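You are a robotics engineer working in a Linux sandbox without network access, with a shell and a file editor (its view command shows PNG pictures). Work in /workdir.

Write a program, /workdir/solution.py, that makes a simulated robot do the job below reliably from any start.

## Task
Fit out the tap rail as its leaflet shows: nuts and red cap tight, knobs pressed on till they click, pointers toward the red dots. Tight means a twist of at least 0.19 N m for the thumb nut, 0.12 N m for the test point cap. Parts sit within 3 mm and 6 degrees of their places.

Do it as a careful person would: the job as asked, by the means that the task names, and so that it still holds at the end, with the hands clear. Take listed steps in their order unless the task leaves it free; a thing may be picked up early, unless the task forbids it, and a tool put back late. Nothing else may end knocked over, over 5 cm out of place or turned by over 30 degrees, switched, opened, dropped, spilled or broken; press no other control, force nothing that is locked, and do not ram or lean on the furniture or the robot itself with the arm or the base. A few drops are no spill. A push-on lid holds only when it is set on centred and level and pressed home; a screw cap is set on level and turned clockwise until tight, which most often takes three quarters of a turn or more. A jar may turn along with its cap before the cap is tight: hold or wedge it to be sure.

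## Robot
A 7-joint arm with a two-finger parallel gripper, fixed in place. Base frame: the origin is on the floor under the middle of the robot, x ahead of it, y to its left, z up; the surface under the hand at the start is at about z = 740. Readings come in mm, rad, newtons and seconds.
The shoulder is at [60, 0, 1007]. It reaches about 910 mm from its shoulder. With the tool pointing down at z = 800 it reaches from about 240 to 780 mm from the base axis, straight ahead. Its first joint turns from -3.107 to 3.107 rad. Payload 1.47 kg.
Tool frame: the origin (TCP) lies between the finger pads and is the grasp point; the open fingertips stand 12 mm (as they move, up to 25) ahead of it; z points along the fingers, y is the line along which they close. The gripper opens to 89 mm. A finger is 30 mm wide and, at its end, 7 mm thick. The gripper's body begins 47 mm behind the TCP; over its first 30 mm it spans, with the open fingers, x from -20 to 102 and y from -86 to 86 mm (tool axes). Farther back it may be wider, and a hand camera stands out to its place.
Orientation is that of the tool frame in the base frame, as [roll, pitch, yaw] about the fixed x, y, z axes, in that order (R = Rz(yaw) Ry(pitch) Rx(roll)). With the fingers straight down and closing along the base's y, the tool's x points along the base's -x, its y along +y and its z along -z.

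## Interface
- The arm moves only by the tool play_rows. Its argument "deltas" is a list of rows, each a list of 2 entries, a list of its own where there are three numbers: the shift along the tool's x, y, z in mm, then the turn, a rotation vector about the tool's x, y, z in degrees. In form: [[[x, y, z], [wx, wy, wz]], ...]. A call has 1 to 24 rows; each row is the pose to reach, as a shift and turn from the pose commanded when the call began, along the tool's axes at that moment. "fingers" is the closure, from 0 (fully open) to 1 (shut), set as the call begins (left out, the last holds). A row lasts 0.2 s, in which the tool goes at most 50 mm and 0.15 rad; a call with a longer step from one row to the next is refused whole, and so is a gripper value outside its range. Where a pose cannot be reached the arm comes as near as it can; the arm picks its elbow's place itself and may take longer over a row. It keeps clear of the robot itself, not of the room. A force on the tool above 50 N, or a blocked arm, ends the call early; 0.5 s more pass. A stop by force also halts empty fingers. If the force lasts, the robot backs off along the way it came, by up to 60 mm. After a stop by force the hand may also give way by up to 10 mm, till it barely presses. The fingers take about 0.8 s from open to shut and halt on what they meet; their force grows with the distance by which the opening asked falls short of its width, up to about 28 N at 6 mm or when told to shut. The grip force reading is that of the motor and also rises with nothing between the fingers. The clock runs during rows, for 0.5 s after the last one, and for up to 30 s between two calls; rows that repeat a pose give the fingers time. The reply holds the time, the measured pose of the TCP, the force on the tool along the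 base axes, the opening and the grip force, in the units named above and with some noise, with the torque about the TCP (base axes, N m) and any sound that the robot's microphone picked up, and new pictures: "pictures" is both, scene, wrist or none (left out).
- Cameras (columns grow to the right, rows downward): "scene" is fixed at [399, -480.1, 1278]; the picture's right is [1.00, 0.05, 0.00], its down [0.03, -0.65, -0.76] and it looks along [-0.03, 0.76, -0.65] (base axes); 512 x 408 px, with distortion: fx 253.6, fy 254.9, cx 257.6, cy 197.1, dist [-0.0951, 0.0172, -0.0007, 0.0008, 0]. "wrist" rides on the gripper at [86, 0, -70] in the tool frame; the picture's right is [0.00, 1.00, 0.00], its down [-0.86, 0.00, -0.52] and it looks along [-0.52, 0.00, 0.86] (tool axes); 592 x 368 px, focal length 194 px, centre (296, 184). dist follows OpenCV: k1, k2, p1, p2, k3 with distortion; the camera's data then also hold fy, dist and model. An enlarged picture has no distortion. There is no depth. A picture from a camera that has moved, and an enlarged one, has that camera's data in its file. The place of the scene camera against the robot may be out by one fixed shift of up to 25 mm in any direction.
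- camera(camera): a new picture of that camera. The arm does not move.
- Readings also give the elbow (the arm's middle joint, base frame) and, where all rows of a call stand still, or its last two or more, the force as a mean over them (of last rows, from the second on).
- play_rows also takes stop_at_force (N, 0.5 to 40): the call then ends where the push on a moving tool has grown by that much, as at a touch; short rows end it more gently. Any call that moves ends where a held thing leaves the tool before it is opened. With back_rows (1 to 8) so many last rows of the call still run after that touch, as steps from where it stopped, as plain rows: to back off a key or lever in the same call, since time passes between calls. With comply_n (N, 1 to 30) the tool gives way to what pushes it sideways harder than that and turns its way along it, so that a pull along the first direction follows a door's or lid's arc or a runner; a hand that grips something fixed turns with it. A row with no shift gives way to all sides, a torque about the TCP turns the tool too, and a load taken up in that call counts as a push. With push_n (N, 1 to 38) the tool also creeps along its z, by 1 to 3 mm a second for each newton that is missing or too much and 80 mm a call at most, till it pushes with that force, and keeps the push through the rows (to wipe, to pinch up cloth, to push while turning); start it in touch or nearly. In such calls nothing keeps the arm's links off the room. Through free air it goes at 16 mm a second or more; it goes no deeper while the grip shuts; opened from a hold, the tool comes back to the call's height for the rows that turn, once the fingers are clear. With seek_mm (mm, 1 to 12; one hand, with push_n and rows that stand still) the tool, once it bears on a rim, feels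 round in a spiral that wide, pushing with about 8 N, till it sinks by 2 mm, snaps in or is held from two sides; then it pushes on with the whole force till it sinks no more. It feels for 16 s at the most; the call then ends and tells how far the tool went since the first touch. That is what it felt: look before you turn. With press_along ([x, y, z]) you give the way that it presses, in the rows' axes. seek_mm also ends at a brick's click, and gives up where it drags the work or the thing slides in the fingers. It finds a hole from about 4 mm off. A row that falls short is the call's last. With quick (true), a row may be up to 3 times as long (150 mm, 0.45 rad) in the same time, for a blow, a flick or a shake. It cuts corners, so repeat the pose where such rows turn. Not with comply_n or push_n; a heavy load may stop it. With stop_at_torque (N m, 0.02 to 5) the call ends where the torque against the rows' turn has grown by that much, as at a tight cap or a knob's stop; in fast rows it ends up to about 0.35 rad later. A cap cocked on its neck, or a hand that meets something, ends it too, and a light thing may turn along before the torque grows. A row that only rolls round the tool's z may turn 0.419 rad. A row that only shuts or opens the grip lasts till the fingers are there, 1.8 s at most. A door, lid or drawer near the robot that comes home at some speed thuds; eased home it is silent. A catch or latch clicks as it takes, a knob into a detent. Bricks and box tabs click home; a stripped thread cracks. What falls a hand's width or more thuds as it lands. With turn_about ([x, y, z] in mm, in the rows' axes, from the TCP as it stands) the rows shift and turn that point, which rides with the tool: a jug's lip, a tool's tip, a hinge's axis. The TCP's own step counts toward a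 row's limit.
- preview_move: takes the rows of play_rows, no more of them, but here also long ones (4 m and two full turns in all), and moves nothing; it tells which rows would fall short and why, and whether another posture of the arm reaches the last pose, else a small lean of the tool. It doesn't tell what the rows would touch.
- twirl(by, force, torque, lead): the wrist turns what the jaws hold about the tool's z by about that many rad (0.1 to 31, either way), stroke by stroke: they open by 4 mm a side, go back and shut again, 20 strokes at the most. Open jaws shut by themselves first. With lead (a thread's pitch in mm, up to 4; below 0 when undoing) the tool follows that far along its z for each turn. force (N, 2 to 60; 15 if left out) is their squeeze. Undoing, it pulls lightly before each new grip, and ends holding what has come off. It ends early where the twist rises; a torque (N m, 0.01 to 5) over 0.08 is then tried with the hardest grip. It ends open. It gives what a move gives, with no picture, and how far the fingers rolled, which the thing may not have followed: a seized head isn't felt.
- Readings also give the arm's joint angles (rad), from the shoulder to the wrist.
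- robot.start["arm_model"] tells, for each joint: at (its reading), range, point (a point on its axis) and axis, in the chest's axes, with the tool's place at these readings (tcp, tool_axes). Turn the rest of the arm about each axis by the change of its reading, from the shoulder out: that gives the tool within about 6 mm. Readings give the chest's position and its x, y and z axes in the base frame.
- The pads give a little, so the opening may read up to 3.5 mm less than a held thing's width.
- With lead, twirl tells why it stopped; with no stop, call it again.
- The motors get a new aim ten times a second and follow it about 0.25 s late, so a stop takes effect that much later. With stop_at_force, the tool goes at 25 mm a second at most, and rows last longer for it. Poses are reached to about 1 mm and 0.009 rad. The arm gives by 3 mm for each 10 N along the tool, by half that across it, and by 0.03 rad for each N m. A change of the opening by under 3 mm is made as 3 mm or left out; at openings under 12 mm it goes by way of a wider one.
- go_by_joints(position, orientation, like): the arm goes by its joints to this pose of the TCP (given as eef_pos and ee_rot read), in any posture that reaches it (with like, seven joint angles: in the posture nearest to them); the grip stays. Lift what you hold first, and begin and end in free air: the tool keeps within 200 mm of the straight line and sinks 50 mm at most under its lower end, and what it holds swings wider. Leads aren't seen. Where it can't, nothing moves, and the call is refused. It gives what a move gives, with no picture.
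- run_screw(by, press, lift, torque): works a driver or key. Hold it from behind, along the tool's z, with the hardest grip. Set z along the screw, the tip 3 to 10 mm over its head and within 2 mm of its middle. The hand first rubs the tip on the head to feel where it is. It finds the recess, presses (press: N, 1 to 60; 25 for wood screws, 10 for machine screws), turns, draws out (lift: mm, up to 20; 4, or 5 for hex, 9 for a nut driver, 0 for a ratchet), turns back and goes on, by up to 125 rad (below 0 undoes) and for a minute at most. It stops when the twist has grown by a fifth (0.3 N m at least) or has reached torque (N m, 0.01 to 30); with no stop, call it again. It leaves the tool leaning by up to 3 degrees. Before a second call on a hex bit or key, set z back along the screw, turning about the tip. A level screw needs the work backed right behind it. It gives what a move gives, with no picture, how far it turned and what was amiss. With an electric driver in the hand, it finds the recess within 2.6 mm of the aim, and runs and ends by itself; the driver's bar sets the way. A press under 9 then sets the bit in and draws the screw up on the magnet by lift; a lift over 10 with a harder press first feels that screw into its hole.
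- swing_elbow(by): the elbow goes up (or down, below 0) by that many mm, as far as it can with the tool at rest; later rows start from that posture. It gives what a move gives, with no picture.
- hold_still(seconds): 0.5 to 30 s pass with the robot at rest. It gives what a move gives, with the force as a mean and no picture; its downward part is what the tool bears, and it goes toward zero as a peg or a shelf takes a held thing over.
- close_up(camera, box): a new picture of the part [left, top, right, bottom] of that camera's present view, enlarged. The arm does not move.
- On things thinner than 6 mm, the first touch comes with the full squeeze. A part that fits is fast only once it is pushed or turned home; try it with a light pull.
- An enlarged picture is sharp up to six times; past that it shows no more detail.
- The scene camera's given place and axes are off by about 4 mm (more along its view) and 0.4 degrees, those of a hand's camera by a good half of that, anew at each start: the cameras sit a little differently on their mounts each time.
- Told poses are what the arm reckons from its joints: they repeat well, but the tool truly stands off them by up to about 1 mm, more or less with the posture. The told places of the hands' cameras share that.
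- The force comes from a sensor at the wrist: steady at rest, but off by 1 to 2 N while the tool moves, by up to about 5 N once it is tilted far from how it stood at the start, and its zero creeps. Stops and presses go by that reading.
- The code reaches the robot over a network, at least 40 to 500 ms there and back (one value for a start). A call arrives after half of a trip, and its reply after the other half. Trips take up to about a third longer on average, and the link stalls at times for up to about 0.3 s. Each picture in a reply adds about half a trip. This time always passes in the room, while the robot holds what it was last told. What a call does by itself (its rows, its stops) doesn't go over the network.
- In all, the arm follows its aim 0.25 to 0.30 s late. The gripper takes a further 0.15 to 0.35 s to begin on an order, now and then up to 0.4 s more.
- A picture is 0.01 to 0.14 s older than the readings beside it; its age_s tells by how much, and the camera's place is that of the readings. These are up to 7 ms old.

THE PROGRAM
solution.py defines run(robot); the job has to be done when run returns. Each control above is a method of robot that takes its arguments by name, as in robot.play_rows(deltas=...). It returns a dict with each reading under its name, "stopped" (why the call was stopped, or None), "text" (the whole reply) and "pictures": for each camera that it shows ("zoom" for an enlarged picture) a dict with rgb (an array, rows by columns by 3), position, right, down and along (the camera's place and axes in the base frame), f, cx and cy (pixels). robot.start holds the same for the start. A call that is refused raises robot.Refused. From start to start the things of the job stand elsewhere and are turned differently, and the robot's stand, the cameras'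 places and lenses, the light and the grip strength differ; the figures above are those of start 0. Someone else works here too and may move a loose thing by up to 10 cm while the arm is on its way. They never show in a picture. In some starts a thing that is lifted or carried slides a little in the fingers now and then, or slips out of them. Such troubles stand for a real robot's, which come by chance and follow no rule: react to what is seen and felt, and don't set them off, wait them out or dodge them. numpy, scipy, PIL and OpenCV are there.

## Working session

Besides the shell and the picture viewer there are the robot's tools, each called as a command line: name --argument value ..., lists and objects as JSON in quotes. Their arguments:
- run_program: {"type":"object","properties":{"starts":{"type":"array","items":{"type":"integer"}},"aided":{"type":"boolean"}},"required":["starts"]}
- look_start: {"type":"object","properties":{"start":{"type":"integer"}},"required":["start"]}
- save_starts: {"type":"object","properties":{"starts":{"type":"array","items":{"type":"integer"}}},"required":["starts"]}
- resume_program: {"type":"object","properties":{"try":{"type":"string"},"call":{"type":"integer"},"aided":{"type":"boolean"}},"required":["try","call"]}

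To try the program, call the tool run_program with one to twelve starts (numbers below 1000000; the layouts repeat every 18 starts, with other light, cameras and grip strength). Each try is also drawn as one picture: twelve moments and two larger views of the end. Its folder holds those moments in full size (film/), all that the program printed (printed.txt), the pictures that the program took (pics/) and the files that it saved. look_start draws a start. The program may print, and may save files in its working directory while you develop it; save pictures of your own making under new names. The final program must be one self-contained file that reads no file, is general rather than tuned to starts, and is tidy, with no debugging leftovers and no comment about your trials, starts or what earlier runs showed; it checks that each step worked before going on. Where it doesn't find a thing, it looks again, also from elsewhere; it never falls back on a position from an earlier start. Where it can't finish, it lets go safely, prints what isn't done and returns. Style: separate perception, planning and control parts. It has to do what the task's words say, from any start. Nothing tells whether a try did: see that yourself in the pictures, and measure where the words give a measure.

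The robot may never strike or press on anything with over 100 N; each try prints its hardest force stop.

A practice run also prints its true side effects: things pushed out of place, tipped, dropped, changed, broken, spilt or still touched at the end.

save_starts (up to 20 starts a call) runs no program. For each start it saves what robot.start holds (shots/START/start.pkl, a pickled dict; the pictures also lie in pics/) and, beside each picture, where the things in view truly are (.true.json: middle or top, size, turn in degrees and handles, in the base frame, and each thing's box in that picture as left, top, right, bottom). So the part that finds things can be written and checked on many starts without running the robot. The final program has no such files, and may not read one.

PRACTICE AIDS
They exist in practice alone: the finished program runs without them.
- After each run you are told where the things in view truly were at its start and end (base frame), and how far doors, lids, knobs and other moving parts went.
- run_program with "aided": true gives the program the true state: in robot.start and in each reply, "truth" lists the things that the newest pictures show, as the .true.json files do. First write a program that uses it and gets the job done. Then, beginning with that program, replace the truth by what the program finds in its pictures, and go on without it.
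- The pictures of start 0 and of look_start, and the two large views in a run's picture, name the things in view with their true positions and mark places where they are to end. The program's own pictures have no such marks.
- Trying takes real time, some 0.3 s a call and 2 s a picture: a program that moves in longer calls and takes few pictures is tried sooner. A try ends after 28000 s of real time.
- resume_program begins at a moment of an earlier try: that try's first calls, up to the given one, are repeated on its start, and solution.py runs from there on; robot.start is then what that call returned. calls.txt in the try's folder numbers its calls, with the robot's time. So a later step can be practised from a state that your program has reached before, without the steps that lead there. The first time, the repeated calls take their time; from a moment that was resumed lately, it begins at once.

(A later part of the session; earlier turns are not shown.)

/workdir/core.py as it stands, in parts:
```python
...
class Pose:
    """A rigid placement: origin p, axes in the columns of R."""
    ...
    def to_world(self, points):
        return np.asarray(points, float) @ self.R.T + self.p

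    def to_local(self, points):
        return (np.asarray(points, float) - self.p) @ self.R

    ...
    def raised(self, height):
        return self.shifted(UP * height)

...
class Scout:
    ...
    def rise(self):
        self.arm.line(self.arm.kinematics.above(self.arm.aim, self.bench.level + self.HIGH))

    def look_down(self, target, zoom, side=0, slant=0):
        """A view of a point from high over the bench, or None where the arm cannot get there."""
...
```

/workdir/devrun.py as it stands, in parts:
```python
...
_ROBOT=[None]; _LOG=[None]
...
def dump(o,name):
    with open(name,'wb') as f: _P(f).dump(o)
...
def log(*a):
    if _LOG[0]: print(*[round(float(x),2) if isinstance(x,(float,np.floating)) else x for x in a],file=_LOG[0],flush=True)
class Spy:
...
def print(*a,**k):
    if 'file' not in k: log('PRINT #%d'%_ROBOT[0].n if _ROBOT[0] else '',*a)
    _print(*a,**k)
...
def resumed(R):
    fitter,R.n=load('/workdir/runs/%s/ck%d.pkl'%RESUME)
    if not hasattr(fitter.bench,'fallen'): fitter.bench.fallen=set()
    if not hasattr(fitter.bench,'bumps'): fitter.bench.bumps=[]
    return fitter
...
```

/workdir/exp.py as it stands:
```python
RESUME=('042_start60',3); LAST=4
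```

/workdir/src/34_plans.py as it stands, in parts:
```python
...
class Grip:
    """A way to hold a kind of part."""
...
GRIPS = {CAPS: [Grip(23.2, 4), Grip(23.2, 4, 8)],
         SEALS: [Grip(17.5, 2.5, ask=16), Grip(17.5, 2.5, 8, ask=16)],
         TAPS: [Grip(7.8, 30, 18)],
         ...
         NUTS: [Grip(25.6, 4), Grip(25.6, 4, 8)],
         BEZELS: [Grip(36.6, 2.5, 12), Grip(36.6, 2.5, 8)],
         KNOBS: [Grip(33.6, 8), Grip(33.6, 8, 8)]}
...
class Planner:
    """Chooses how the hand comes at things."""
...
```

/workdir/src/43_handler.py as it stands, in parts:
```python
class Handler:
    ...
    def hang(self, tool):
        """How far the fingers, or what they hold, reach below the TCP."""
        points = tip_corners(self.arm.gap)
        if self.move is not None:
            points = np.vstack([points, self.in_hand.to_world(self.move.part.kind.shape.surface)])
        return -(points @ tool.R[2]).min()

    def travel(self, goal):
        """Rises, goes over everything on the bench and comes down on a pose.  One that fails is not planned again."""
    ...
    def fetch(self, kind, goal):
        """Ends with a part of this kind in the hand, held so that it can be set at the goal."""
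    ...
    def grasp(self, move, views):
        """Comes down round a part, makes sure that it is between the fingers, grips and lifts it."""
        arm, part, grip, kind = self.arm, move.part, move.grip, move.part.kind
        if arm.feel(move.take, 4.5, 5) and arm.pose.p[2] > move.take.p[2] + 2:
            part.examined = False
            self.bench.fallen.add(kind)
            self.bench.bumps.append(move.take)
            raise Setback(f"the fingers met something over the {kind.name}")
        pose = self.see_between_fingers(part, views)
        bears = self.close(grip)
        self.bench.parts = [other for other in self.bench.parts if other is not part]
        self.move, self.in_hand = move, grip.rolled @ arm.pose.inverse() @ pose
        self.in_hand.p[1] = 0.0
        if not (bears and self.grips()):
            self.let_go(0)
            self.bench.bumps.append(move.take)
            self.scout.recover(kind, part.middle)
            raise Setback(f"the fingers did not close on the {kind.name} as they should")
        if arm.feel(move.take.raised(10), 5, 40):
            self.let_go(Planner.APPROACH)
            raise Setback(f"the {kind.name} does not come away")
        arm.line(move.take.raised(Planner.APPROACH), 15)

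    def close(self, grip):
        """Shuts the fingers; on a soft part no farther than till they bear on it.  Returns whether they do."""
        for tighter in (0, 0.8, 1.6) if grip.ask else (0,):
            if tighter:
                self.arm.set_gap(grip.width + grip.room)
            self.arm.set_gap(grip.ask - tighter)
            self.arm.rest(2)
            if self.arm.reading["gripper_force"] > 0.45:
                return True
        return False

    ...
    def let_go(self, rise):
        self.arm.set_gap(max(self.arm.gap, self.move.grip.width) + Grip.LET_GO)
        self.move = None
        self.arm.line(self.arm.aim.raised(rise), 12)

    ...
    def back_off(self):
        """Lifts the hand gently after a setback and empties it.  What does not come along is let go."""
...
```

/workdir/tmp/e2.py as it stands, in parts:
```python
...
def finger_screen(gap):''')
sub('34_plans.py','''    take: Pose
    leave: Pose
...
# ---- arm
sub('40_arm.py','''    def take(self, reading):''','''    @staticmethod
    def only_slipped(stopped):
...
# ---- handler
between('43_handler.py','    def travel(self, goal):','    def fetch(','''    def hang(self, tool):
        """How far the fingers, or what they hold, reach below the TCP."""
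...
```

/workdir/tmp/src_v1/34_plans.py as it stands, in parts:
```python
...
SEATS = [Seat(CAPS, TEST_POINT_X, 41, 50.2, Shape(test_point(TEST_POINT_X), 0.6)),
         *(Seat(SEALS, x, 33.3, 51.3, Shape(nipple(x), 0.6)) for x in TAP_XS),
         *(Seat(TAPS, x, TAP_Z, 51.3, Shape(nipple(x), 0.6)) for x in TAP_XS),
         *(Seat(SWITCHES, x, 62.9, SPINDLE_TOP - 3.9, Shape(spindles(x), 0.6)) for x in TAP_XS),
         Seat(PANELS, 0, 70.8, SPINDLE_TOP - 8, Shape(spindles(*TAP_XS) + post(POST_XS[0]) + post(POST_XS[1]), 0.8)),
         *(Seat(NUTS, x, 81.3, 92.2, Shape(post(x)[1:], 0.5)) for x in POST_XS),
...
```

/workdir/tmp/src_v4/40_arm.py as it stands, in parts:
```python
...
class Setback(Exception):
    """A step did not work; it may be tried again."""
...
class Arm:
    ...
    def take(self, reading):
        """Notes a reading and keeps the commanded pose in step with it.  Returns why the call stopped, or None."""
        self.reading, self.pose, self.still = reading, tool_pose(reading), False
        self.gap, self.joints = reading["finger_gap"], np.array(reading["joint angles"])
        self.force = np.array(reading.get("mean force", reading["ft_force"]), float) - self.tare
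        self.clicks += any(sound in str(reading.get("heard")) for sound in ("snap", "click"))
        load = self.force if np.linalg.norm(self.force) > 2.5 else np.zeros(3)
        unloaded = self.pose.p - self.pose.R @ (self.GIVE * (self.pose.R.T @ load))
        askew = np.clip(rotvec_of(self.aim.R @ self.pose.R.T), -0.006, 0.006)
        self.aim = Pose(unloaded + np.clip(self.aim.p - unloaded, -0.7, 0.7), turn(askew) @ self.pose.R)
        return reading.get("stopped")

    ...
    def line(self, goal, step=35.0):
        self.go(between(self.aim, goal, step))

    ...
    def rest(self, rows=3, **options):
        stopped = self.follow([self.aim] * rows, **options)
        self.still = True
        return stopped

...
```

resume_program --try "042_start60" --call 172

```text
start 60: the program ran to its end; ended at 1336 s after 381 calls; force stops 0; side effects: none; picture: runs/045_start60/film.png
truly, at the start (base frame, mm): tap seal middle [461.0, 118.0, 744.0], turned -40.0 degrees; gas tap middle [669.0, 201.0, 776.0], turned 100.0 degrees; spark switch middle [731.0, -125.0, 746.0], turned 113.0 degrees; bezel middle [361.0, 108.0, 744.0], turned -119.0 degrees; tap seal middle [750.0, 237.0, 744.0], turned -174.0 degrees; gas tap middle [607.0, 271.0, 776.0], turned -163.0 degrees; spark switch middle [536.0, 22.0, 746.0], turned 10.0 degrees; bezel middle [470.0, 219.0, 744.0], turned 28.0 degrees; tap seal middle [570.0, -61.0, 744.0], turned 6.0 degrees; gas tap middle [590.0, 128.0, 776.0], turned 167.0 degrees; spark switch middle [544.0, -237.0, 746.0], turned 6.0 degrees; bezel middle [422.0, -5.0, 744.0], turned 103.0 degrees; control panel middle [763.0, 55.0, 745.0], turned -88.0 degrees; control knob middle [628.0, -218.0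, 753.0], turned 118.0 degrees; control knob middle [792.0, -169.0, 753.0], turned -92.0 degrees; control knob middle [794.0, -262.0, 753.0], turned -127.0 degrees
truly, at the end (base frame, mm): tap seal middle [643.0, 15.0, 778.0], turned -12.0 degrees; gas tap middle [669.0, 201.0, 776.0], turned 100.0 degrees; spark switch middle [731.0, -125.0, 746.0], turned 113.0 degrees; bezel middle [361.0, 108.0, 744.0], turned -119.0 degrees; tap seal middle [642.0, -56.0, 794.0], turned 104.0 degrees; gas tap middle [607.0, 271.0, 776.0], turned -163.0 degrees; spark switch middle [536.0, 22.0, 746.0], turned 10.0 degrees; bezel middle [470.0, 219.0, 744.0], turned 28.0 degrees; tap seal middle [643.0, 85.0, 778.0], turned 27.0 degrees; gas tap middle [590.0, 128.0, 776.0], turned 167.0 degrees; spark switch middle [544.0, -237.0, 746.0], turned 6.0 degrees; bezel middle [422.0, -5.0, 744.0], turned 103.0 degrees; control panel middle [763.0, 55.0, 745.0], turned -88.0 degrees; control knob middle [628.0, -218.0, 753.0], turned 118.0 degrees; control knob middle [792.0, -169.0, 753.0], turned -92.0 degrees; control knob middle [794.0, -262.0, 753.0], turned -127.0 degrees
seal at x = 70 on the rail: the seal has moved in the fingers
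seal at x = 70 on the rail: no seal was found
seal at x = 70 on the rail: no seal was found
seal at x = 70 on the rail: no seal was found
seal at x = 70 on the rail: no seal was found
seal at x = 70 on the rail: no seal was found
seal at x = 70 on the rail: no seal was found
seal at x = 70 on the rail: no seal was found
Stopped the seal at x = 70 on the rail could not be fitted
```

```bash
cd /workdir; head -40 runs/045_start60/log.txt | cut -c1-220; ls runs/045_start60 | head -20
```

```text
SEAT 3 seal at x = 70 on the rail call 172 t 0 real 0 j [ 0.    0.53  0.03  1.71 -0.02  0.91 -0.83]
   next_move seal RELOCATE to [532.32 180.3  742.11] tilt 0 -> 0 grip 18+14 lean 14 -> 14 clear 17.63 44.78
   look_at seal [749.17 236.85] -> 0.75 [ 0.62  0.43 -0.13] 0.0
   grasp gap 15.2 2.5 [-9.39  0.   29.85] foot z -1.06
   put_down #190
   next_move seal direct tilt 0 -> 0 grip 18+14 lean 0 -> 0 clear 13.92 60.0
   look_at seal [532.44 180.48] -> 0.77 [-0.03  0.38  2.32] -0.0
   grasp gap 16.3 1.6 [-0.76  0.   29.15] foot z -1.85
   sight_held 0.12 [ 1.32 -0.34  0.02] 0.0 | free 0.15 [ 1.4  -0.59  0.54] [ 1.57  2.06 -0.01]
PRINT #209 seal at x = 70 on the rail: the seal has moved in the fingers
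   holds_something False 15.9
   sight_seated 0.28 [ 0.05 -0.06  9.09] 0.0
   survey 0 knob 0.74 793,-262; knob 0.74 627,-219; knob 0.67 791,-169; control 0.88 762,60; bezel 0.83 469,218; bezel 0.82 421,-5; thumb n 0.81 564,-113; spark s 0.80 534,23; spark s 0.79 543,-236; bezel 0.79 361,108; s
   survey 1 knob 0.71 791,-169; knob 0.69 793,-262; knob 0.66 628,-217; thumb n 0.84 565,-113; bezel 0.80 469,219; control 0.79 762,60; bezel 0.79 361,108; spark s 0.75 543,-235; spark s 0.74 730,-125; spark s 0.73 535,2
PRINT #264 seal at x = 70 on the rail: no seal was found
   sight_seated 0.25 [ 0.05 -0.05  9.01] 0.0
   survey 0 knob 0.74 793,-262; knob 0.73 627,-219; knob 0.67 791,-169; control 0.88 762,60; bezel 0.83 469,218; bezel 0.83 421,-5; thumb n 0.80 564,-113; spark s 0.80 535,23; spark s 0.79 543,-236; bezel 0.79 361,107; s
   survey 1 knob 0.71 791,-169; knob 0.66 627,-218; knob 0.65 794,-262; thumb n 0.83 564,-113; control 0.81 762,60; bezel 0.80 361,108; bezel 0.80 469,219; spark s 0.74 543,-236; spark s 0.74 730,-125; spark s 0.73 534,2
PRINT #312 seal at x = 70 on the rail: no seal was found
   sight_seated 0.27 [ 0.09 -0.12  9.15] 0.0
   survey 0 knob 0.73 793,-262; knob 0.72 628,-218; knob 0.68 791,-169; control 0.88 762,60; bezel 0.83 469,218; bezel 0.82 421,-5; thumb n 0.80 564,-113; spark s 0.79 543,-237; bezel 0.79 361,108; spark s 0.78 535,22; s
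   survey 1 knob 0.70 791,-168; knob 0.66 793,-262; knob 0.66 628,-217; thumb n 0.83 565,-113; control 0.80 762,60; bezel 0.79 469,219; bezel 0.79 361,108; spark s 0.74 543,-235; spark s 0.74 730,-124; spark s 0.73 535,2
PRINT #360 seal at x = 70 on the rail: no seal was found
   sight_seated 0.29 [ 0.02 -0.02  8.84] 0.0
   survey 0 knob 0.74 793,-262; knob 0.73 627,-219; knob 0.66 791,-168; control 0.88 762,60; bezel 0.82 469,219; bezel 0.82 421,-5; thumb n 0.81 564,-113; spark s 0.81 535,23; spark s 0.81 543,-236; bezel 0.79 361,108; s
   survey 1 knob 0.73 791,-169; knob 0.68 793,-261; knob 0.66 628,-218; thumb n 0.83 565,-113; bezel 0.80 469,219; bezel 0.79 361,107; control 0.79 762,60; spark s 0.74 730,-125; spark s 0.74 543,-236; spark s 0.74 535,2
PRINT #408 seal at x = 70 on the rail: no seal was found
   sight_seated 0.27 [ 0.07 -0.07  8.91] -0.0
   survey 0 knob 0.74 793,-262; knob 0.72 628,-218; knob 0.67 791,-169; control 0.88 762,60; bezel 0.83 421,-5; bezel 0.82 469,219; spark s 0.81 543,-236; thumb n 0.81 564,-113; bezel 0.80 361,108; spark s 0.78 534,22; t
   survey 1 knob 0.71 792,-169; knob 0.68 793,-261; knob 0.68 627,-218; thumb n 0.82 564,-114; control 0.80 762,60; bezel 0.80 469,219; bezel 0.79 361,108; bezel 0.77 421,-5; spark s 0.74 543,-236; spark s 0.73 535,22; s
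PRINT #456 seal at x = 70 on the rail: no seal was found
   sight_seated 0.27 [ 0.05 -0.08  9.06] -0.0
   survey 0 knob 0.74 793,-262; knob 0.73 627,-218; knob 0.67 791,-169; control 0.88 762,60; bezel 0.83 469,218; bezel 0.82 421,-5; thumb n 0.81 564,-113; spark s 0.80 535,23; spark s 0.80 543,-236; bezel 0.79 361,108; s
   survey 1 knob 0.73 791,-169; knob 0.70 627,-218; knob 0.67 793,-262; thumb n 0.84 564,-114; control 0.81 762,60; bezel 0.80 361,108; bezel 0.79 469,218; bezel 0.76 421,-5; spark s 0.75 730,-125; spark s 0.74 543,-236;
PRINT #504 seal at x = 70 on the rail: no seal was found
   sight_seated 0.27 [ 0.03 -0.02  9.13] 0.0
   survey 0 knob 0.72 627,-218; knob 0.71 793,-262; knob 0.67 791,-168; control 0.88 762,60; bezel 0.83 421,-5; bezel 0.82 469,218; thumb n 0.81 564,-113; spark s 0.79 534,22; bezel 0.79 360,107; spark s 0.78 543,-236; s
   survey 1 knob 0.72 791,-169; knob 0.69 793,-262; knob 0.67 627,-218; thumb n 0.83 564,-113; control 0.80 762,60; bezel 0.80 469,219; bezel 0.79 361,108; spark s 0.74 543,-236; spark s 0.74 730,-125; spark s 0.73 534,2
PRINT #552 seal at x = 70 on the rail: no seal was found
PRINT #552 Stopped the seal at x = 70 on the rail could not be fitted
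calls.txt
ck3.pkl
film
film.png
log.txt
pics
printed.txt
solution.py
views.pkl
```

```bash
cd /workdir; cat tmp/show.py; ./py tmp/show.py 3 045_start60:205-216
```

```text
from tmp.pv import *
# usage: show.py cols run:lo-hi ...
ims=[];lab=[]
cols=int(sys.argv[1]); w=min(592,1970//cols)
for a in sys.argv[2:]:
    run,r=a.split(':'); V=views_of(run)
    for q in r.split(','):
        lo,hi=map(int,q.split('-')) if '-' in q else (int(q),int(q))
        for n in V:
            if lo<=n<=hi:
                im=cv2.resize(V[n].rgb,(w,w*368//592),interpolation=cv2.INTER_AREA)
                ims.append((255*(im/255.)**0.8).astype(np.uint8)); lab.append('%s %d'%(run.split('start')[1],n))
sheet(ims,cols,'tmp/a.png',lab)
```

View /workdir/tmp/a.png

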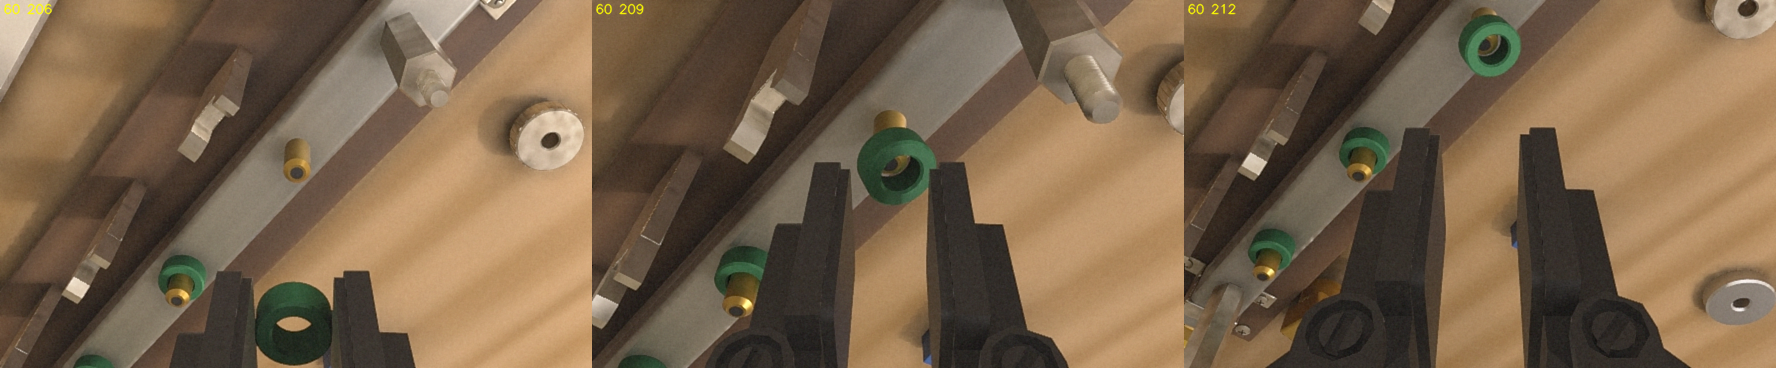

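```bash
cd /workdir; for f in runs/0{2[5-9],3[0-7],42}_*/log.txt; do n=$(grep -c "^SEAT" $f); [ $n -ge 4 ] || continue; grep -B1 -A3 -E "PRINT.*(left the tool|moved in the fingers|slipped)" $f | grep -E "STOP|PRINT|holds_some|examine" | cut -c1-150 | sed "s|^|$(echo $f | cut -d/ -f2 | sed s/_start/:/) |" | head -9; done 2>/dev/null | head -120
```

```text
028:17 PRINT #298 tap at x = 70 on the rail: the arm did not arrive: stopped in row 5: the held thing left the tool; the commanded pose is now the measured o
029:18     STOP #196 play_rows stopped in row 7: the held thing left the tool; the commanded pose is now the measured one
029:18 PRINT #196 seal at x = 70 on the rail: stopped in row 7: the held thing left the tool; the commanded pose is now the measured one
029:19     STOP #169 play_rows stopped in row 6: the held thing left the tool; the commanded pose is now the measured one
029:19 PRINT #169 seal at x = 0 on the rail: stopped in row 6: the held thing left the tool; the commanded pose is now the measured one
029:19     STOP #233 play_rows stopped in row 1: the held thing left the tool; the commanded pose is now the measured one
029:19 PRINT #233 seal at x = 70 on the rail: the arm did not arrive: stopped in row 1: the held thing left the tool; the commanded pose is now the measured 
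029:21     STOP #327 play_rows stopped in row 5: the held thing left the tool; the commanded pose is now the measured one
029:21 PRINT #327 spark switch at x = -70 on the rail: the arm did not arrive: stopped in row 5: the held thing left the tool; the commanded pose is now the 
029:22     STOP #148 play_rows stopped in row 4: the held thing left the tool; the commanded pose is now the measured one
029:22 PRINT #148 seal at x = 0 on the rail: stopped in row 4: the held thing left the tool; the commanded pose is now the measured one
029:22     STOP #495 play_rows stopped in row 5: the held thing left the tool; the commanded pose is now the measured one
029:22 PRINT #495 control panel at x = 0 on the rail: the arm did not arrive: stopped in row 5: the held thing left the tool; the commanded pose is now the m
029:22 PRINT #498 control panel at x = 0 on the rail: the place for setting a part down is taken
029:24     STOP #438 play_rows stopped in row 6: the held thing left the tool; the commanded pose is now the measured one
029:24 PRINT #438 thumb nut at x = -112 on the rail: the arm did not arrive: stopped in row 6: the held thing left the tool; the commanded pose is now the me
029:28     STOP #295 play_rows stopped in row 5: the held thing left the tool; the commanded pose is now the measured one
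029:28 PRINT #295 tap at x = 70 on the rail: the arm did not arrive: stopped in row 5: the held thing left the tool; the commanded pose is now the measured o
029:28     STOP #428 play_rows stopped in row 4: the held thing left the tool; the commanded pose is now the measured one
029:28 PRINT #428 control panel at x = 0 on the rail: stopped in row 4: the held thing left the tool; the commanded pose is now the measured one
029:28     STOP #429 play_rows stopped in row 1: the held thing left the tool; the commanded pose is now the measured one
029:28 PRINT #429 control panel at x = 0 on the rail: the arm did not arrive: stopped in row 1: the held thing left the tool; the commanded pose is now the m
029:28     STOP #430 play_rows stopped in row 3: the held thing left the tool; the commanded pose is now the measured one
029:28 PRINT #430 control panel at x = 0 on the rail: the arm did not arrive: stopped in row 3: the held thing left the tool; the commanded pose is now the m
029:28 PRINT #430 Stopped: the control panel at x = 0 on the rail could not be fitted.
036:24 PRINT #522 thumb nut at x = 122 on the rail: the arm did not arrive: stopped in row 5: the held thing left the tool; the commanded pose is now the mea
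036:24    holds_something False 0.0
036:24    examine #540 thumb nut [405.79 219.91] -> 0.59 [406.37 208.83 747.42] axis [-0.  0. -1.]
037:27     STOP #236 play_rows stopped in row 1: the held thing left the tool; the commanded pose is now the measured one
037:27 PRINT #236 seal at x = 70 on the rail: the arm did not arrive: stopped in row 1: the held thing left the tool; the commanded pose is now the measured 
037:27 PRINT #423 control panel at x = 0 on the rail: the control panel has moved in the fingers
037:27    holds_something True 54.1
037:31 PRINT #108 seal at x = -70 on the rail: the seal has moved in the fingers
037:31    holds_something False 16.3
037:31    examine #127 seal [652.73 293.16] -> 0.75 [653.03 293.78 744.67] axis [-0. -0.  1.]
037:31 PRINT #477 spark switch at x = 0 on the rail: the arm did not arrive: stopped in row 9: the held thing left the tool; the commanded pose is now the me
037:31    holds_something False 0.0
037:31    examine #495 spark switch [714.35 -77.52] -> 0.73 [715.01 -79.95 746.85] axis [-0.  0.  1.]
037:36 PRINT #309 spark switch at x = -70 on the rail: the arm did not arrive: stopped in row 9: the held thing left the tool; the commanded pose is now the 
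037:36    holds_something False 0.0
037:36    examine #327 spark switch [517.67  93.04] -> 0.72 [517.04  92.44 745.99] axis [-0. -0.  1.]
037:36 PRINT #435 spark switch at x = 70 on the rail: the spark switch has moved in the fingers
037:36    holds_something True 30.8
037:37 PRINT #147 seal at x = 0 on the rail: the seal has moved in the fingers
037:37    holds_something True 15.8
037:37 PRINT #483 thumb nut at x = 122 on the rail: the arm did not arrive: stopped in row 14: the held thing left the tool; the commanded pose is now the me
037:37    holds_something False 0.0
037:37    examine #502 thumb nut [447.02 -41.91] -> 0.65 [437.96 -46.46 746.38] axis [-0.  0. -1.]
037:39     STOP #172 play_rows stopped in row 2: the held thing left the tool; the commanded pose is now the measured one
037:39 PRINT #172 seal at x = 0 on the rail: the arm did not arrive: stopped in row 2: the held thing left the tool; the commanded pose is now the measured o
037:39     STOP #311 play_rows stopped in row 6: the held thing left the tool; the commanded pose is now the measured one
037:39 PRINT #311 tap at x = 70 on the rail: the arm did not arrive: stopped in row 6: the held thing left the tool; the commanded pose is now the measured o
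037:39    holds_something False 0.0
037:39    examine #329 tap [552.51 313.27] -> 0.5 [556.05 305.47 753.8 ] axis [ 0.36 -0.93  0.08]
037:43     STOP #399 play_rows stopped in row 6: the held thing left the tool; the commanded pose is now the measured one
037:43 PRINT #399 spark switch at x = 70 on the rail: the arm did not arrive: stopped in row 6: the held thing left the tool; the commanded pose is now the m
037:43    holds_something False 0.0
037:43    examine #417 spark switch [ 521.09 -236.9 ] -> 0.75 [ 521.57 -236.82  755.42] axis [-0.98 -0.18  0.01]
037:43     STOP #721 play_rows stopped in row 5: the held thing left the tool; the commanded pose is now the measured one
037:43 PRINT #721 knob at x = 0 on the rail: the arm did not arrive: stopped in row 5: the held thing left the tool; the commanded pose is now the measured o
037:43    holds_something False 0.0
037:43    examine #739 knob [ 715.1  -191.67] -> 0.85 [ 711.56 -197.93  753.08] axis [-0. -0.  1.]
037:43    examine #751 knob [ 711.18 -197.89] -> 0.85 [ 711.74 -198.05  752.38] axis [-0. -0.  1.]
037:44     STOP #203 play_rows stopped in row 2: the held thing left the tool; the commanded pose is now the measured one
037:44 PRINT #203 seal at x = 0 on the rail: the arm did not arrive: stopped in row 2: the held thing left the tool; the commanded pose is now the measured o
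042:43 PRINT #277 tap at x = 70 on the rail: the arm did not arrive: stopped in row 8: the held thing left the tool; the commanded pose is now the measured o
042:43    holds_something False 0.0
042:43    examine #295 tap [711.4  213.98] -> 0.64 [708.38 204.85 752.5 ] axis [-0.4  -0.92  0.06]
042:43     STOP #310 play_rows stopped in row 2: the held thing left the tool; the commanded pose is now the measured one
042:43 PRINT #310 tap at x = 70 on the rail: the arm did not arrive: stopped in row 2: the held thing left the tool; the commanded pose is now the measured o
042:43    holds_something False 0.0
042:43    examine #329 tap [710.4  209.64] -> 0.62 [707.78 199.95 752.26] axis [-0.35 -0.94  0.05]
042:48 PRINT #212 seal at x = 70 on the rail: the seal has moved in the fingers
042:48    holds_something True 15.9
042:48     STOP #691 play_rows stopped in row 11: the held thing left the tool; the commanded pose is now the measured one
042:48 PRINT #691 knob at x = 70 on the rail: the arm did not arrive: stopped in row 11: the held thing left the tool; the commanded pose is now the measured
042:48    holds_something False 0.0
042:48    examine #710 knob [-305.98 -524.68] -> 0.74 [-311.17 -518.41  756.6 ] axis [ 0.03 -1.   -0.  ]
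042:50     STOP #331 play_rows stopped in row 1: the held thing left the tool; the commanded pose is now the measured one
042:50 PRINT #331 tap at x = 70 on the rail: the arm did not arrive: stopped in row 1: the held thing left the tool; the commanded pose is now the measured o
042:50    holds_something False 0.0
042:50    examine #351 tap [532.08 193.4 ] -> 0.68 [532.63 190.1  761.21] axis [-0. -0.  1.]
042:50 PRINT #495 thumb nut at x = -112 on the rail: the thumb nut has moved in the fingers
042:50    holds_something True 25.2
042:50 PRINT #629 bezel at x = 0 on the rail: the arm did not arrive: stopped in row 6: the held thing left the tool; the commanded pose is now the measured 
042:50    holds_something False 0.0
042:50    examine #647 bezel [561.78 -69.71] -> 0.69 [561.91 -71.09 743.16] axis [0. 0. 1.]
042:53     STOP #540 play_rows stopped in row 4: the held thing left the tool; the commanded pose is now the measured one
042:53 PRINT #540 thumb nut at x = 122 on the rail: the arm did not arrive: stopped in row 4: the held thing left the tool; the commanded pose is now the mea
042:53    holds_something False 0.0
042:53    examine #556 thumb nut [783.93  -7.91] -> 0.7 [778.34 -10.28 747.65] axis [ 0. -0. -1.]
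042:56 PRINT #240 seal at x = 70 on the rail: the arm did not arrive: stopped in row 7: the held thing left the tool; the commanded pose is now the measured 
042:56    holds_something False 14.4
042:56    examine #260 seal [ 396.39 -457.04] -> 0.77 [ 398.06 -457.36  744.49] axis [-0. -0.  1.]
042:56 PRINT #557 thumb nut at x = 122 on the rail: the thumb nut has moved in the fingers
042:56    holds_something True 25.2
042:59 PRINT #409 control panel at x = 0 on the rail: the control panel has moved in the fingers
042:59    holds_something True 53.9
042:59 PRINT #497 thumb nut at x = 122 on the rail: the arm did not arrive: stopped in row 14: the held thing left the tool; the commanded pose is now the me
042:59    holds_something False 0.0
042:59    examine #517 thumb nut [ 401.37 -369.49] -> 0.63 [ 397.29 -361.8   746.03] axis [ 0.  0. -1.]
042:60 PRINT #209 seal at x = 70 on the rail: the seal has moved in the fingers
042:60    holds_something False 15.9
042:60    examine #229 seal [596.84 -30.81] -> 0.74 [595.05 -31.01 745.7 ] axis [-0. -0.  1.]
```

```bash
cd /workdir; cat src/10_solids.py; sed -n 186,215p runs/045_start60/calls.txt | cut -c1-200
```

```text
# =============================================================================
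# Shapes
# =============================================================================


def polyline_samples(corners, step):
    """Points and tangents along an open polyline, leaving out its corners."""
    points, tangents = [], []
    for a, b in zip(corners[:-1], corners[1:]):
        n = max(1, int(round(np.linalg.norm(b - a) / step)))
        points.append(a + np.outer((np.arange(n) + 0.5) / n, b - a))
        tangents.append(np.tile(unit(b - a), (n, 1)))
    return np.vstack(points), np.vstack(tangents)


def circle_samples(radius, z, step):
    n = max(12, int(2 * np.pi * radius / step))
    t = np.arange(n) * 2 * np.pi / n
    c, s = np.cos(t), np.sin(t)
    return np.c_[radius * c, radius * s, np.full(n, z)], np.c_[-s, c, np.zeros(n)]


def joined(samples):
    return tuple(np.vstack(x) for x in zip(*samples))


class Lathe:
    """A turned solid.  outer and bore list (radius, z) with z rising."""

    def __init__(self, outer, bore=None, at=Pose(), smooth=()):
        self.outer, self.at = np.array(outer, float), at
        self.bore = None if bore is None else np.array(bore, float)
        rims = [rim for i, rim in enumerate(outer) if i not in smooth] + list(bore or [])
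        self.rims = [rim for rim in rims if rim[0] > 0]

    def edges(self, eye, step):
        found = [circle_samples(r, z, step) for r, z in self.rims]
        distance, bearing = np.hypot(*eye[:2]), bearing_of(eye)
        for (r0, z0), (r1, z1) in zip(self.outer[:-1], self.outer[1:]):
            if z1 - z0 < 2:
                continue
            grazing = (r0 + (r1 - r0) * (eye[2] - z0) / (z1 - z0)) / max(distance, 1e-6)
            for side in (-1, 1) if abs(grazing) < 1 else ():
                out = heading(bearing + side * np.arccos(grazing))
                found.append(polyline_samples([out * r0 + UP * z0, out * r1 + UP * z1], step))
        return joined(found)

    def holds(self, points, skin):
        r, z = np.hypot(points[..., 0], points[..., 1]), points[..., 2]
        inside = (z > self.outer[0, 1] + skin) & (z < self.outer[-1, 1] - skin)
        inside &= r < np.interp(z, self.outer[:, 1], self.outer[:, 0]) - skin
        if self.bore is not None:
            inside &= r > np.interp(z, self.bore[:, 1], self.bore[:, 0], -1, -1) + skin
        return inside


class Prism:
    """A convex outline (counter-clockwise) drawn out from z0 to z1."""

    def __init__(self, outline, z0, z1, at=Pose()):
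        self.outline, self.z0, self.z1, self.at = np.array(outline, float), z0, z1, at
        sides = unit(np.roll(self.outline, -1, 0) - self.outline)
        self.normals = np.c_[sides[:, 1], -sides[:, 0]]
        self.offsets = (self.normals * self.outline).sum(1)

    def edges(self, eye, step):
        ring = np.vstack([self.outline, self.outline[:1]])
        found = [polyline_samples(np.c_[ring, np.full(len(ring), z)], step) for z in (self.z0, self.z1)]
        if self.z1 - self.z0 > 2:
            found += [polyline_samples(np.array([[x, y, self.z0], [x, y, self.z1]]), step)
                      for x, y in self.outline]
        return joined(found)

    def holds(self, points, skin):
        inside = (points[..., 2] > self.z0 + skin) & (points[..., 2] < self.z1 - skin)
        return inside & (points[..., :2] @ self.normals.T < self.offsets - skin).all(-1)


class Mark:
    """A closed outline printed on a face: it shows, and hides nothing."""

    def __init__(self, outline, z, at=Pose()):
        ring = np.array(list(outline) + [outline[0]], float)
        self.ring, self.at = np.c_[ring, np.full(len(ring), z)], at

    def edges(self, eye, step):
        return polyline_samples(self.ring, step)

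    def holds(self, points, skin):
        return np.zeros(points.shape[:-1], bool)


def rectangle(x0, x1, y0, y1):
    return [(x0, y0), (x1, y0), (x1, y1), (x0, y1)]


def polygon(radius, sides, phase=0.0, x=0.0, y=0.0):
    t = phase + np.arange(sides) * 2 * np.pi / sides
    return list(zip(x + radius * np.cos(t), y + radius * np.sin(t)))


def box(x0, x1, y0, y1, z0, z1, at=Pose()):
    return Prism(rectangle(x0, x1, y0, y1), z0, z1, at)


class Shape:
    """A thing made of solids, each at its place in the thing's frame."""

    RAY_STEPS = np.r_[0.5, 1, 1.5, 2.2, 3:20:1.5, 20:90:3.0]

    def __init__(self, solids, step=1.2):
        self.solids, self.step = solids, step

    def holds(self, points, skin=0.0):
        inside = np.zeros(points.shape[:-1], bool)
        for solid in self.solids:
            inside |= solid.holds(solid.at.to_local(points), skin)
        return inside

    def hides(self, points, eye, skin=0.15):
        rays = points[:, None] + unit(eye - points)[:, None] * self.RAY_STEPS[:, None]
        return self.holds(rays, skin).any(1)

    def visible_edges(self, eye, coarseness=1.0):
        """Points on the edges that the eye sees, and their tangents."""
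        found = []
        for solid in self.solids:
            points, tangents = solid.edges(solid.at.to_local(eye), self.step * coarseness)
            found.append((solid.at.to_world(points), tangents @ solid.at.R.T))
        points, tangents = joined(found)
        seen = ~self.hides(points, eye)
        return points[seen], tangents[seen]

    def placed(self, pose):
        """The solids of this shape, moved to a pose."""
        solids = [copy(solid) for solid in self.solids]
        for solid in solids:
            solid.at = pose @ solid.at
        return solids

    @cached_property
    def surface(self):
        """Points on the shape's edges, flanks and top faces."""
        found = []
        for solid in self.solids:
            edges = np.unique(np.vstack([solid.edges(eye, 2.0)[0] for eye in 1000 * np.eye(3)]), axis=0)
            low, high = edges.min(0), edges.max(0)
            x, y = np.meshgrid(np.arange(low[0], high[0], 4.0), np.arange(low[1], high[1], 4.0))
            top = np.c_[x.ravel(), y.ravel(), np.full(x.size, high[2] - 0.1)]
            found.append(solid.at.to_world(np.vstack([edges, top[solid.holds(top, 0)]])))
        return np.vstack(found)


186 409.6 s play_rows
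187 411.9 s play_rows
188 414.8 s play_rows
189 416.4 s play_rows
190 417.6 s play_rows
191 419.8 s play_rows
192 421.2 s go_by_joints
193 422.9 s play_rows
194 424.6 s play_rows
195 426.0 s play_rows
196 426.3 s close_up
197 431.7 s play_rows
198 432.8 s play_rows
199 433.1 s close_up
200 435.1 s play_rows
201 436.3 s play_rows
202 437.6 s play_rows
203 439.4 s play_rows
204 443.7 s play_rows
205 444.8 s play_rows
206 445.0 s close_up
207 446.8 s play_rows
208 447.9 s play_rows
209 448.2 s close_up
210 451.2 s play_rows
211 453.7 s play_rows
212 453.9 s close_up
213 455.5 s play_rows
214 457.0 s play_rows
215 458.9 s go_by_joints
```

```bash
cd /workdir; grep -h "calibrate" runs/037_*/log.txt runs/042_*/log.txt | cut -c1-100; python3 - <<'EOF'
import glob,re,numpy as np,collections
D=collections.defaultdict(list)
for f in sorted(glob.glob('runs/042*/log.txt')+glob.glob('runs/037*/log.txt')):
    lev=None
    for l in open(f):
        m=re.match(r'\s+calibrate \d+ \[\s*\S+\s+\S+\s+([\d.]+)',l)
        if m: lev=float(m[1])
        m=re.match(r'\s+grasp gap ([\d.]+) .* foot z (\S+)',l)
        if m: D[round(float(m[1])/2)*2].append((float(m[2]),lev))
for k in sorted(D):
    a=np.array(D[k]); print(k,len(a),np.percentile(a[:,0],[5,25,50,75,95]).round(2),'abs',np.percentile(a.sum(1),[5,50,95]).round(2))
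EOF
```

```text
   calibrate 9 [593.03  65.08 741.14] -89.97 0.12
   calibrate 9 [  14.71 -543.06  740.75] -179.88 0.13
   calibrate 9 [593.45 115.15 741.3 ] -90.02 0.09
   calibrate 9 [593.36 164.69 740.64] -90.1 0.11
   calibrate 9 [ 114.79 -542.48  740.16] 179.87 0.16
   calibrate 9 [592.34  15.57 740.31] -89.98 0.13
   calibrate 9 [593.02  65.3  741.01] -89.84 0.09
   calibrate 9 [592.89 115.02 740.87] -90.06 0.13
   calibrate 9 [ 164.22 -543.65  740.68] -179.87 0.13
   calibrate 9 [592.57  14.7  741.23] -89.98 0.17
   calibrate 9 [593.29  64.65 739.34] -90.0 0.21
   calibrate 9 [593.02 165.06 741.23] -89.94 0.15
   calibrate 9 [592.53  14.64 740.95] -90.13 0.11
   calibrate 9 [593.28  64.58 739.7 ] -89.95 0.24
   calibrate 9 [  15.1  -543.08  741.52] 179.96 0.11
   calibrate 9 [593.5  114.98 740.82] -90.1 0.19
   calibrate 9 [642.85  15.19 740.17] -89.96 0.1
   calibrate 9 [ 115.01 -542.78  741.37] -179.91 0.16
   calibrate 9 [643.66 114.84 741.17] -89.99 0.13
   calibrate 9 [ 165.16 -542.77  741.38] -179.9 0.16
   calibrate 9 [ 114.84 -542.83  741.57] 179.99 0.18
   calibrate 9 [ 165.13 -543.12  740.79] 179.96 0.15
   calibrate 9 [642.4   15.35 742.11] -89.97 0.14
4 1 [-1.22 -1.22 -1.22 -1.22 -1.22] abs [738.95 738.95 738.95]
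8 68 [-2.3  -1.67 -1.29 -0.85  0.17] abs [738.4  739.57 741.01]
14 4 [-1.63 -1.12 -0.63 -0.35 -0.32] abs [739.52 739.96 740.42]
16 119 [-1.8  -1.38 -1.06 -0.75 -0.19] abs [739.14 740.19 741.06]
22 27 [-0.85 -0.4  -0.16  0.3   0.7 ] abs [738.94 740.69 742.  ]
24 1 [10.81 10.81 10.81 10.81 10.81] abs [751.76 751.76 751.76]
26 55 [-1.78 -1.18 -0.74 -0.28 12.36] abs [738.52 740.14 753.32]
30 55 [-1.87 -1.46 -1.16 -0.82 -0.48] abs [738.76 739.71 740.69]
32 10 [-1.51 -1.32 -1.08 -0.37 15.77] abs [739.36 739.92 757.29]
34 74 [-1.69 -1.16 -0.85 -0.42 94.64] abs [738.95 740.02 835.61]
36 58 [-1.88 -1.44 -1.16 -0.84 -0.35] abs [738.65 739.76 740.63]
54 22 [-1.14 -0.87 -0.59 -0.31 -0.05] abs [739.05 740.21 741.01]
```

```bash
cd /workdir; cat > tmp/e.py <<'EOF'
from tmp.ed import *
sub('34_plans.py','''[Grip(17.5, 2.5, ask=16), Grip(17.5, 2.5, 8, ask=16)]''','''[Grip(17.5, 1.5, ask=16), Grip(17.5, 1.5, 8, ask=16)]''')
sub('34_plans.py','''[Grip(36.6, 2.5, 12), Grip(36.6, 2.5, 8)]''','''[Grip(36.6, 2, 12), Grip(36.6, 2, 8)]''')
sub('43_handler.py','''        arm.line(move.take.raised(Planner.APPROACH), 15)

''','''        arm.line(move.take.raised(Planner.APPROACH), 15)
        if arm.squeeze < 0.25:
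            raise Setback(f"the {kind.name} has not come along")

''')
sub('43_handler.py','''self.arm.reading["gripper_force"] > 0.45''','''self.arm.squeeze > 0.45''')
sub('40_arm.py','''        self.gap, self.joints = reading["finger_gap"], np.array(reading["joint angles"])
''','''        self.gap, self.squeeze = reading["finger_gap"], reading["gripper_force"]
        self.joints = np.array(reading["joint angles"])
''')
EOF
./py tmp/e.py; grep -h "^SEAT" runs/042_start49/log.txt | cut -c1-70; grep -c PRINT runs/042_start{44,49,52}/log.txt
cat > tmp/exp_drop.py <<'EOF'
def run(robot):
    R=_ROBOT[0]=Spy(robot); _LOG[0]=open('log.txt','w'); _T0[0]=_time.time()
    F=resumed(R); H=F.handler; S=H.scout; B=F.bench; A=F.arm
    for name,x,y in DROPS:
        kind=globals()[name]; seat=next(s for s in SEATS if s.kind is kind)
        try:
            H.fetch(kind,B.rail@seat.pose)
            tool=H.move.leave; tool=Pose(B.rail.to_world([x,y,135+H.hang(tool)]),tool.R)
            H.travel(tool); H.let_go(0); A.rest(8)
            log('DROPPED',name,x,y,'#%d'%R.n)
        except Setback as e:
            log('SETBACK',e); H.back_off()
    for x in (-130,0,130):
        for side,slant in ((0,0),(0,35)):
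            S.look_down(B.rail.to_world([x,0,30]),3.0,side,slant)
    r=R.camera(camera='scene')
    for t in r.get('truth',[]): log('TRUE',t['name'],B.rail.to_local(t.get('middle',t.get('top'))),{k:v for k,v in t.items() if k not in ('name','middle','box')})
    S.rise(); S.scene=None
    dump((F,R.n),'ck%d.pkl'%RESUME[1]); log('END call',R.n)
EOF
(echo "RESUME=('042_start49',0); DROPS=[('CAPS',130,25),('SEALS',35,20),('SEALS',-35,0),('SEALS',-100,-20),('SWITCHES',-140,30),('SWITCHES',100,-5),('TAPS',-35,-15)]"; cat tmp/exp_drop.py) > exp.py; ./mkexp
```

```text
SEAT 0 red cap at x = 178 on the rail call 49 t 73.8 real 364 j [ 0.97
SEAT 1 seal at x = -70 on the rail call 88 t 230.2 real 509 j [ 0.17  
SEAT 2 seal at x = 0 on the rail call 130 t 297.1 real 583 j [ 0.31  0
SEAT 3 seal at x = 70 on the rail call 173 t 364.8 real 654 j [ 0.17  
SEAT 4 tap at x = -70 on the rail call 223 t 447.5 real 743 j [ 0.05  
SEAT 5 tap at x = 0 on the rail call 249 t 492.9 real 801 j [ 0.22  0.
SEAT 6 tap at x = 70 on the rail call 275 t 537.9 real 861 j [ 0.14  0
SEAT 7 spark switch at x = -70 on the rail call 301 t 584.0 real 912 j
SEAT 8 spark switch at x = 0 on the rail call 326 t 630.7 real 967 j [
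SEAT 9 spark switch at x = 70 on the rail call 352 t 676.0 real 1024 j
SEAT 10 control panel at x = 0 on the rail call 377 t 720.5 real 1077 
SEAT 11 thumb nut at x = -112 on the rail call 399 t 759.6 real 1125 j
SEAT 12 thumb nut at x = 122 on the rail call 440 t 975.2 real 1317 j 
SEAT 13 bezel at x = -70 on the rail call 482 t 1188.9 real 1511 j [ 0
SEAT 14 bezel at x = 0 on the rail call 509 t 1241.6 real 1568 j [ 0.5
SEAT 15 bezel at x = 70 on the rail call 534 t 1288.8 real 1625 j [ 0.
SEAT 16 knob at x = -70 on the rail call 559 t 1331.3 real 1685 j [ 0.
SEAT 17 knob at x = 0 on the rail call 599 t 1402.5 real 1786 j [ 0.56
SEAT 18 knob at x = 70 on the rail call 641 t 1471.7 real 1869 j [ 0.2
runs/042_start44/log.txt:2
runs/042_start49/log.txt:1
runs/042_start52/log.txt:2
```

resume_program --try "042_start49" --call 49 --aided true

```text
start 49: the program ran to its end; ended at 297 s after 122 calls; force stops 0; side effects: none; picture: runs/046_start49/film.png
truly, at the start (base frame, mm): tap seal middle [653.0, 293.0, 744.0], turned 1.0 degrees; gas tap middle [506.0, 353.0, 776.0], turned -53.0 degrees; spark switch middle [752.0, -36.0, 746.0], turned -146.0 degrees; bezel middle [369.0, 304.0, 744.0], turned -17.0 degrees; tap seal middle [637.0, 331.0, 744.0], turned 44.0 degrees; gas tap middle [416.0, 392.0, 776.0], turned -152.0 degrees; spark switch middle [734.0, -200.0, 746.0], turned -77.0 degrees; bezel middle [469.0, 11.0, 744.0], turned 29.0 degrees; tap seal middle [420.0, 276.0, 744.0], turned -130.0 degrees; gas tap middle [354.0, 221.0, 776.0], turned 77.0 degrees; spark switch middle [679.0, -116.0, 746.0], turned 21.0 degrees; bezel middle [491.0, -188.0, 744.0], turned -113.0 degrees; control panel middle [729.0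, 156.0, 745.0], turned -96.0 degrees; control knob middle [468.0, -76.0, 753.0], turned -37.0 degrees; control knob middle [601.0, -175.0, 753.0], turned 16.0 degrees; control knob middle [687.0, -52.0, 753.0], turned -113.0 degrees
truly, at the end (base frame, mm):
```

```bash
cd /workdir; grep -E "DROPPED|SETBACK|TRUE|END|grasp" runs/046_start49/log.txt | cut -c1-230; n=$(grep END runs/046_start49/log.txt | awk '{print $3}'); ./py tmp/show.py 3 046_start49:$((n-26))-$n
```

```text
   grasp gap 22.8 27.9 [-0.08  0.   28.53] foot z 0.23
DROPPED CAPS 130 25 #64
   grasp gap 16.1 1.3 [-0.38  0.   27.13] foot z -0.84
DROPPED SEALS 35 20 #78
   grasp gap 16.3 1.2 [-0.41  0.   27.39] foot z -1.1
DROPPED SEALS -35 0 #92
   grasp gap 16.1 1.4 [-1.04  0.   28.12] foot z -1.83
DROPPED SEALS -100 -20 #106
   grasp gap 31.2 27.8 [-0.58  0.   30.63] foot z -2.15
DROPPED SWITCHES -140 30 #121
   grasp gap 30.7 28.2 [-0.05  0.   29.2 ] foot z -0.73
DROPPED SWITCHES 100 -5 #135
   grasp gap 7.9 27.3 [ 0.15  0.   55.62] foot z -1.12
DROPPED TAPS -35 -15 #151
END call 171
```

View /workdir/tmp/a.png

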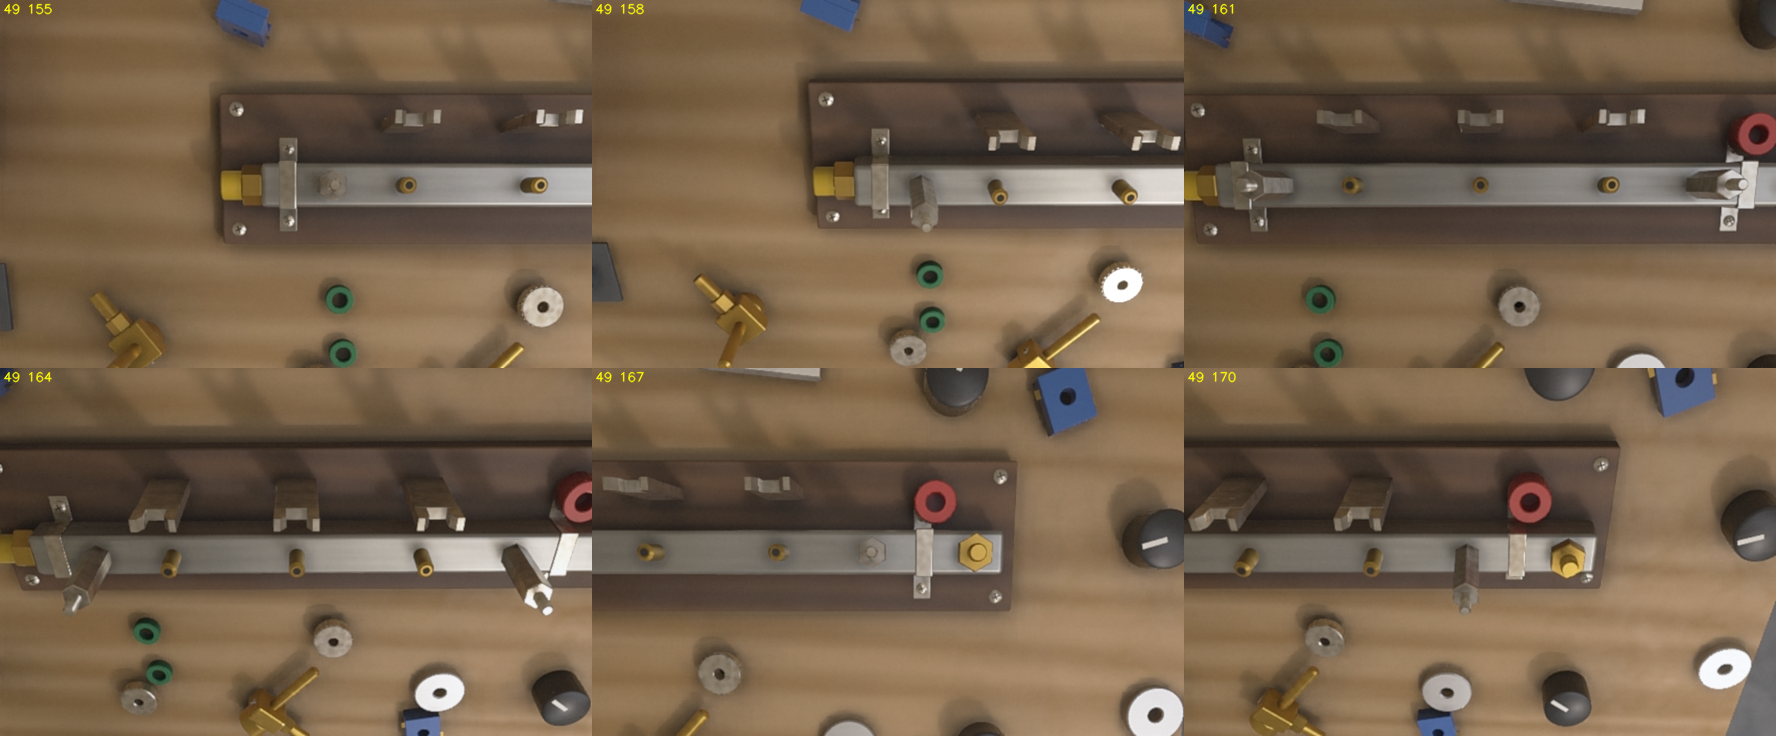

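```bash
cd /workdir; (echo "RESUME=('042_start49',11); DROPS=[('NUTS',-35,5),('NUTS',100,-15),('BEZELS',35,0),('BEZELS',-95,10),('BEZELS',70,3),('KNOBS',-5,-12),('KNOBS',120,12),('KNOBS',-70,2)]"; cat tmp/exp_drop.py) > exp.py; ./mkexp
```

```text
(no output)
```

resume_program --try "042_start49" --call 399 --aided true

```text
start 49: the program ran to its end; ended at 1004 s after 134 calls; force stops 0; side effects: rail knob on the floor; picture: runs/047_start49/film.png
truly, at the start (base frame, mm): tap seal middle [653.0, 293.0, 744.0], turned 1.0 degrees; gas tap middle [506.0, 353.0, 776.0], turned -53.0 degrees; spark switch middle [752.0, -36.0, 746.0], turned -146.0 degrees; bezel middle [369.0, 304.0, 744.0], turned -17.0 degrees; tap seal middle [637.0, 331.0, 744.0], turned 44.0 degrees; gas tap middle [416.0, 392.0, 776.0], turned -152.0 degrees; spark switch middle [734.0, -200.0, 746.0], turned -77.0 degrees; bezel middle [469.0, 11.0, 744.0], turned 29.0 degrees; tap seal middle [420.0, 276.0, 744.0], turned -130.0 degrees; gas tap middle [354.0, 221.0, 776.0], turned 77.0 degrees; spark switch middle [679.0, -116.0, 746.0], turned 21.0 degrees; bezel middle [491.0, -188.0, 744.0], turned -113.0 degrees; control panel middle [729.0, 156.0, 745.0], turned -96.0 degrees; control knob middle [468.0, -76.0, 753.0], turned -37.0 degrees; control knob middle [601.0, -175.0, 753.0], turned 16.0 degrees; control knob middle [687.0, -52.0, 753.0], turned -113.0 degrees
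truly, at the end (base frame, mm):
```

```bash
cd /workdir; grep -E "DROPPED|SETBACK|TRUE|END" runs/047_start49/log.txt | cut -c1-230; n=$(grep END runs/047_start49/log.txt | awk '{print $3}'); ./py tmp/show.py 3 047_start49:$((n-20))-$n
```

```text
DROPPED NUTS -35 5 #414
DROPPED NUTS 100 -15 #428
DROPPED BEZELS 35 0 #443
DROPPED BEZELS -95 10 #457
DROPPED BEZELS 70 3 #471
DROPPED KNOBS -5 -12 #485
DROPPED KNOBS 120 12 #499
DROPPED KNOBS -70 2 #513
END call 533
```

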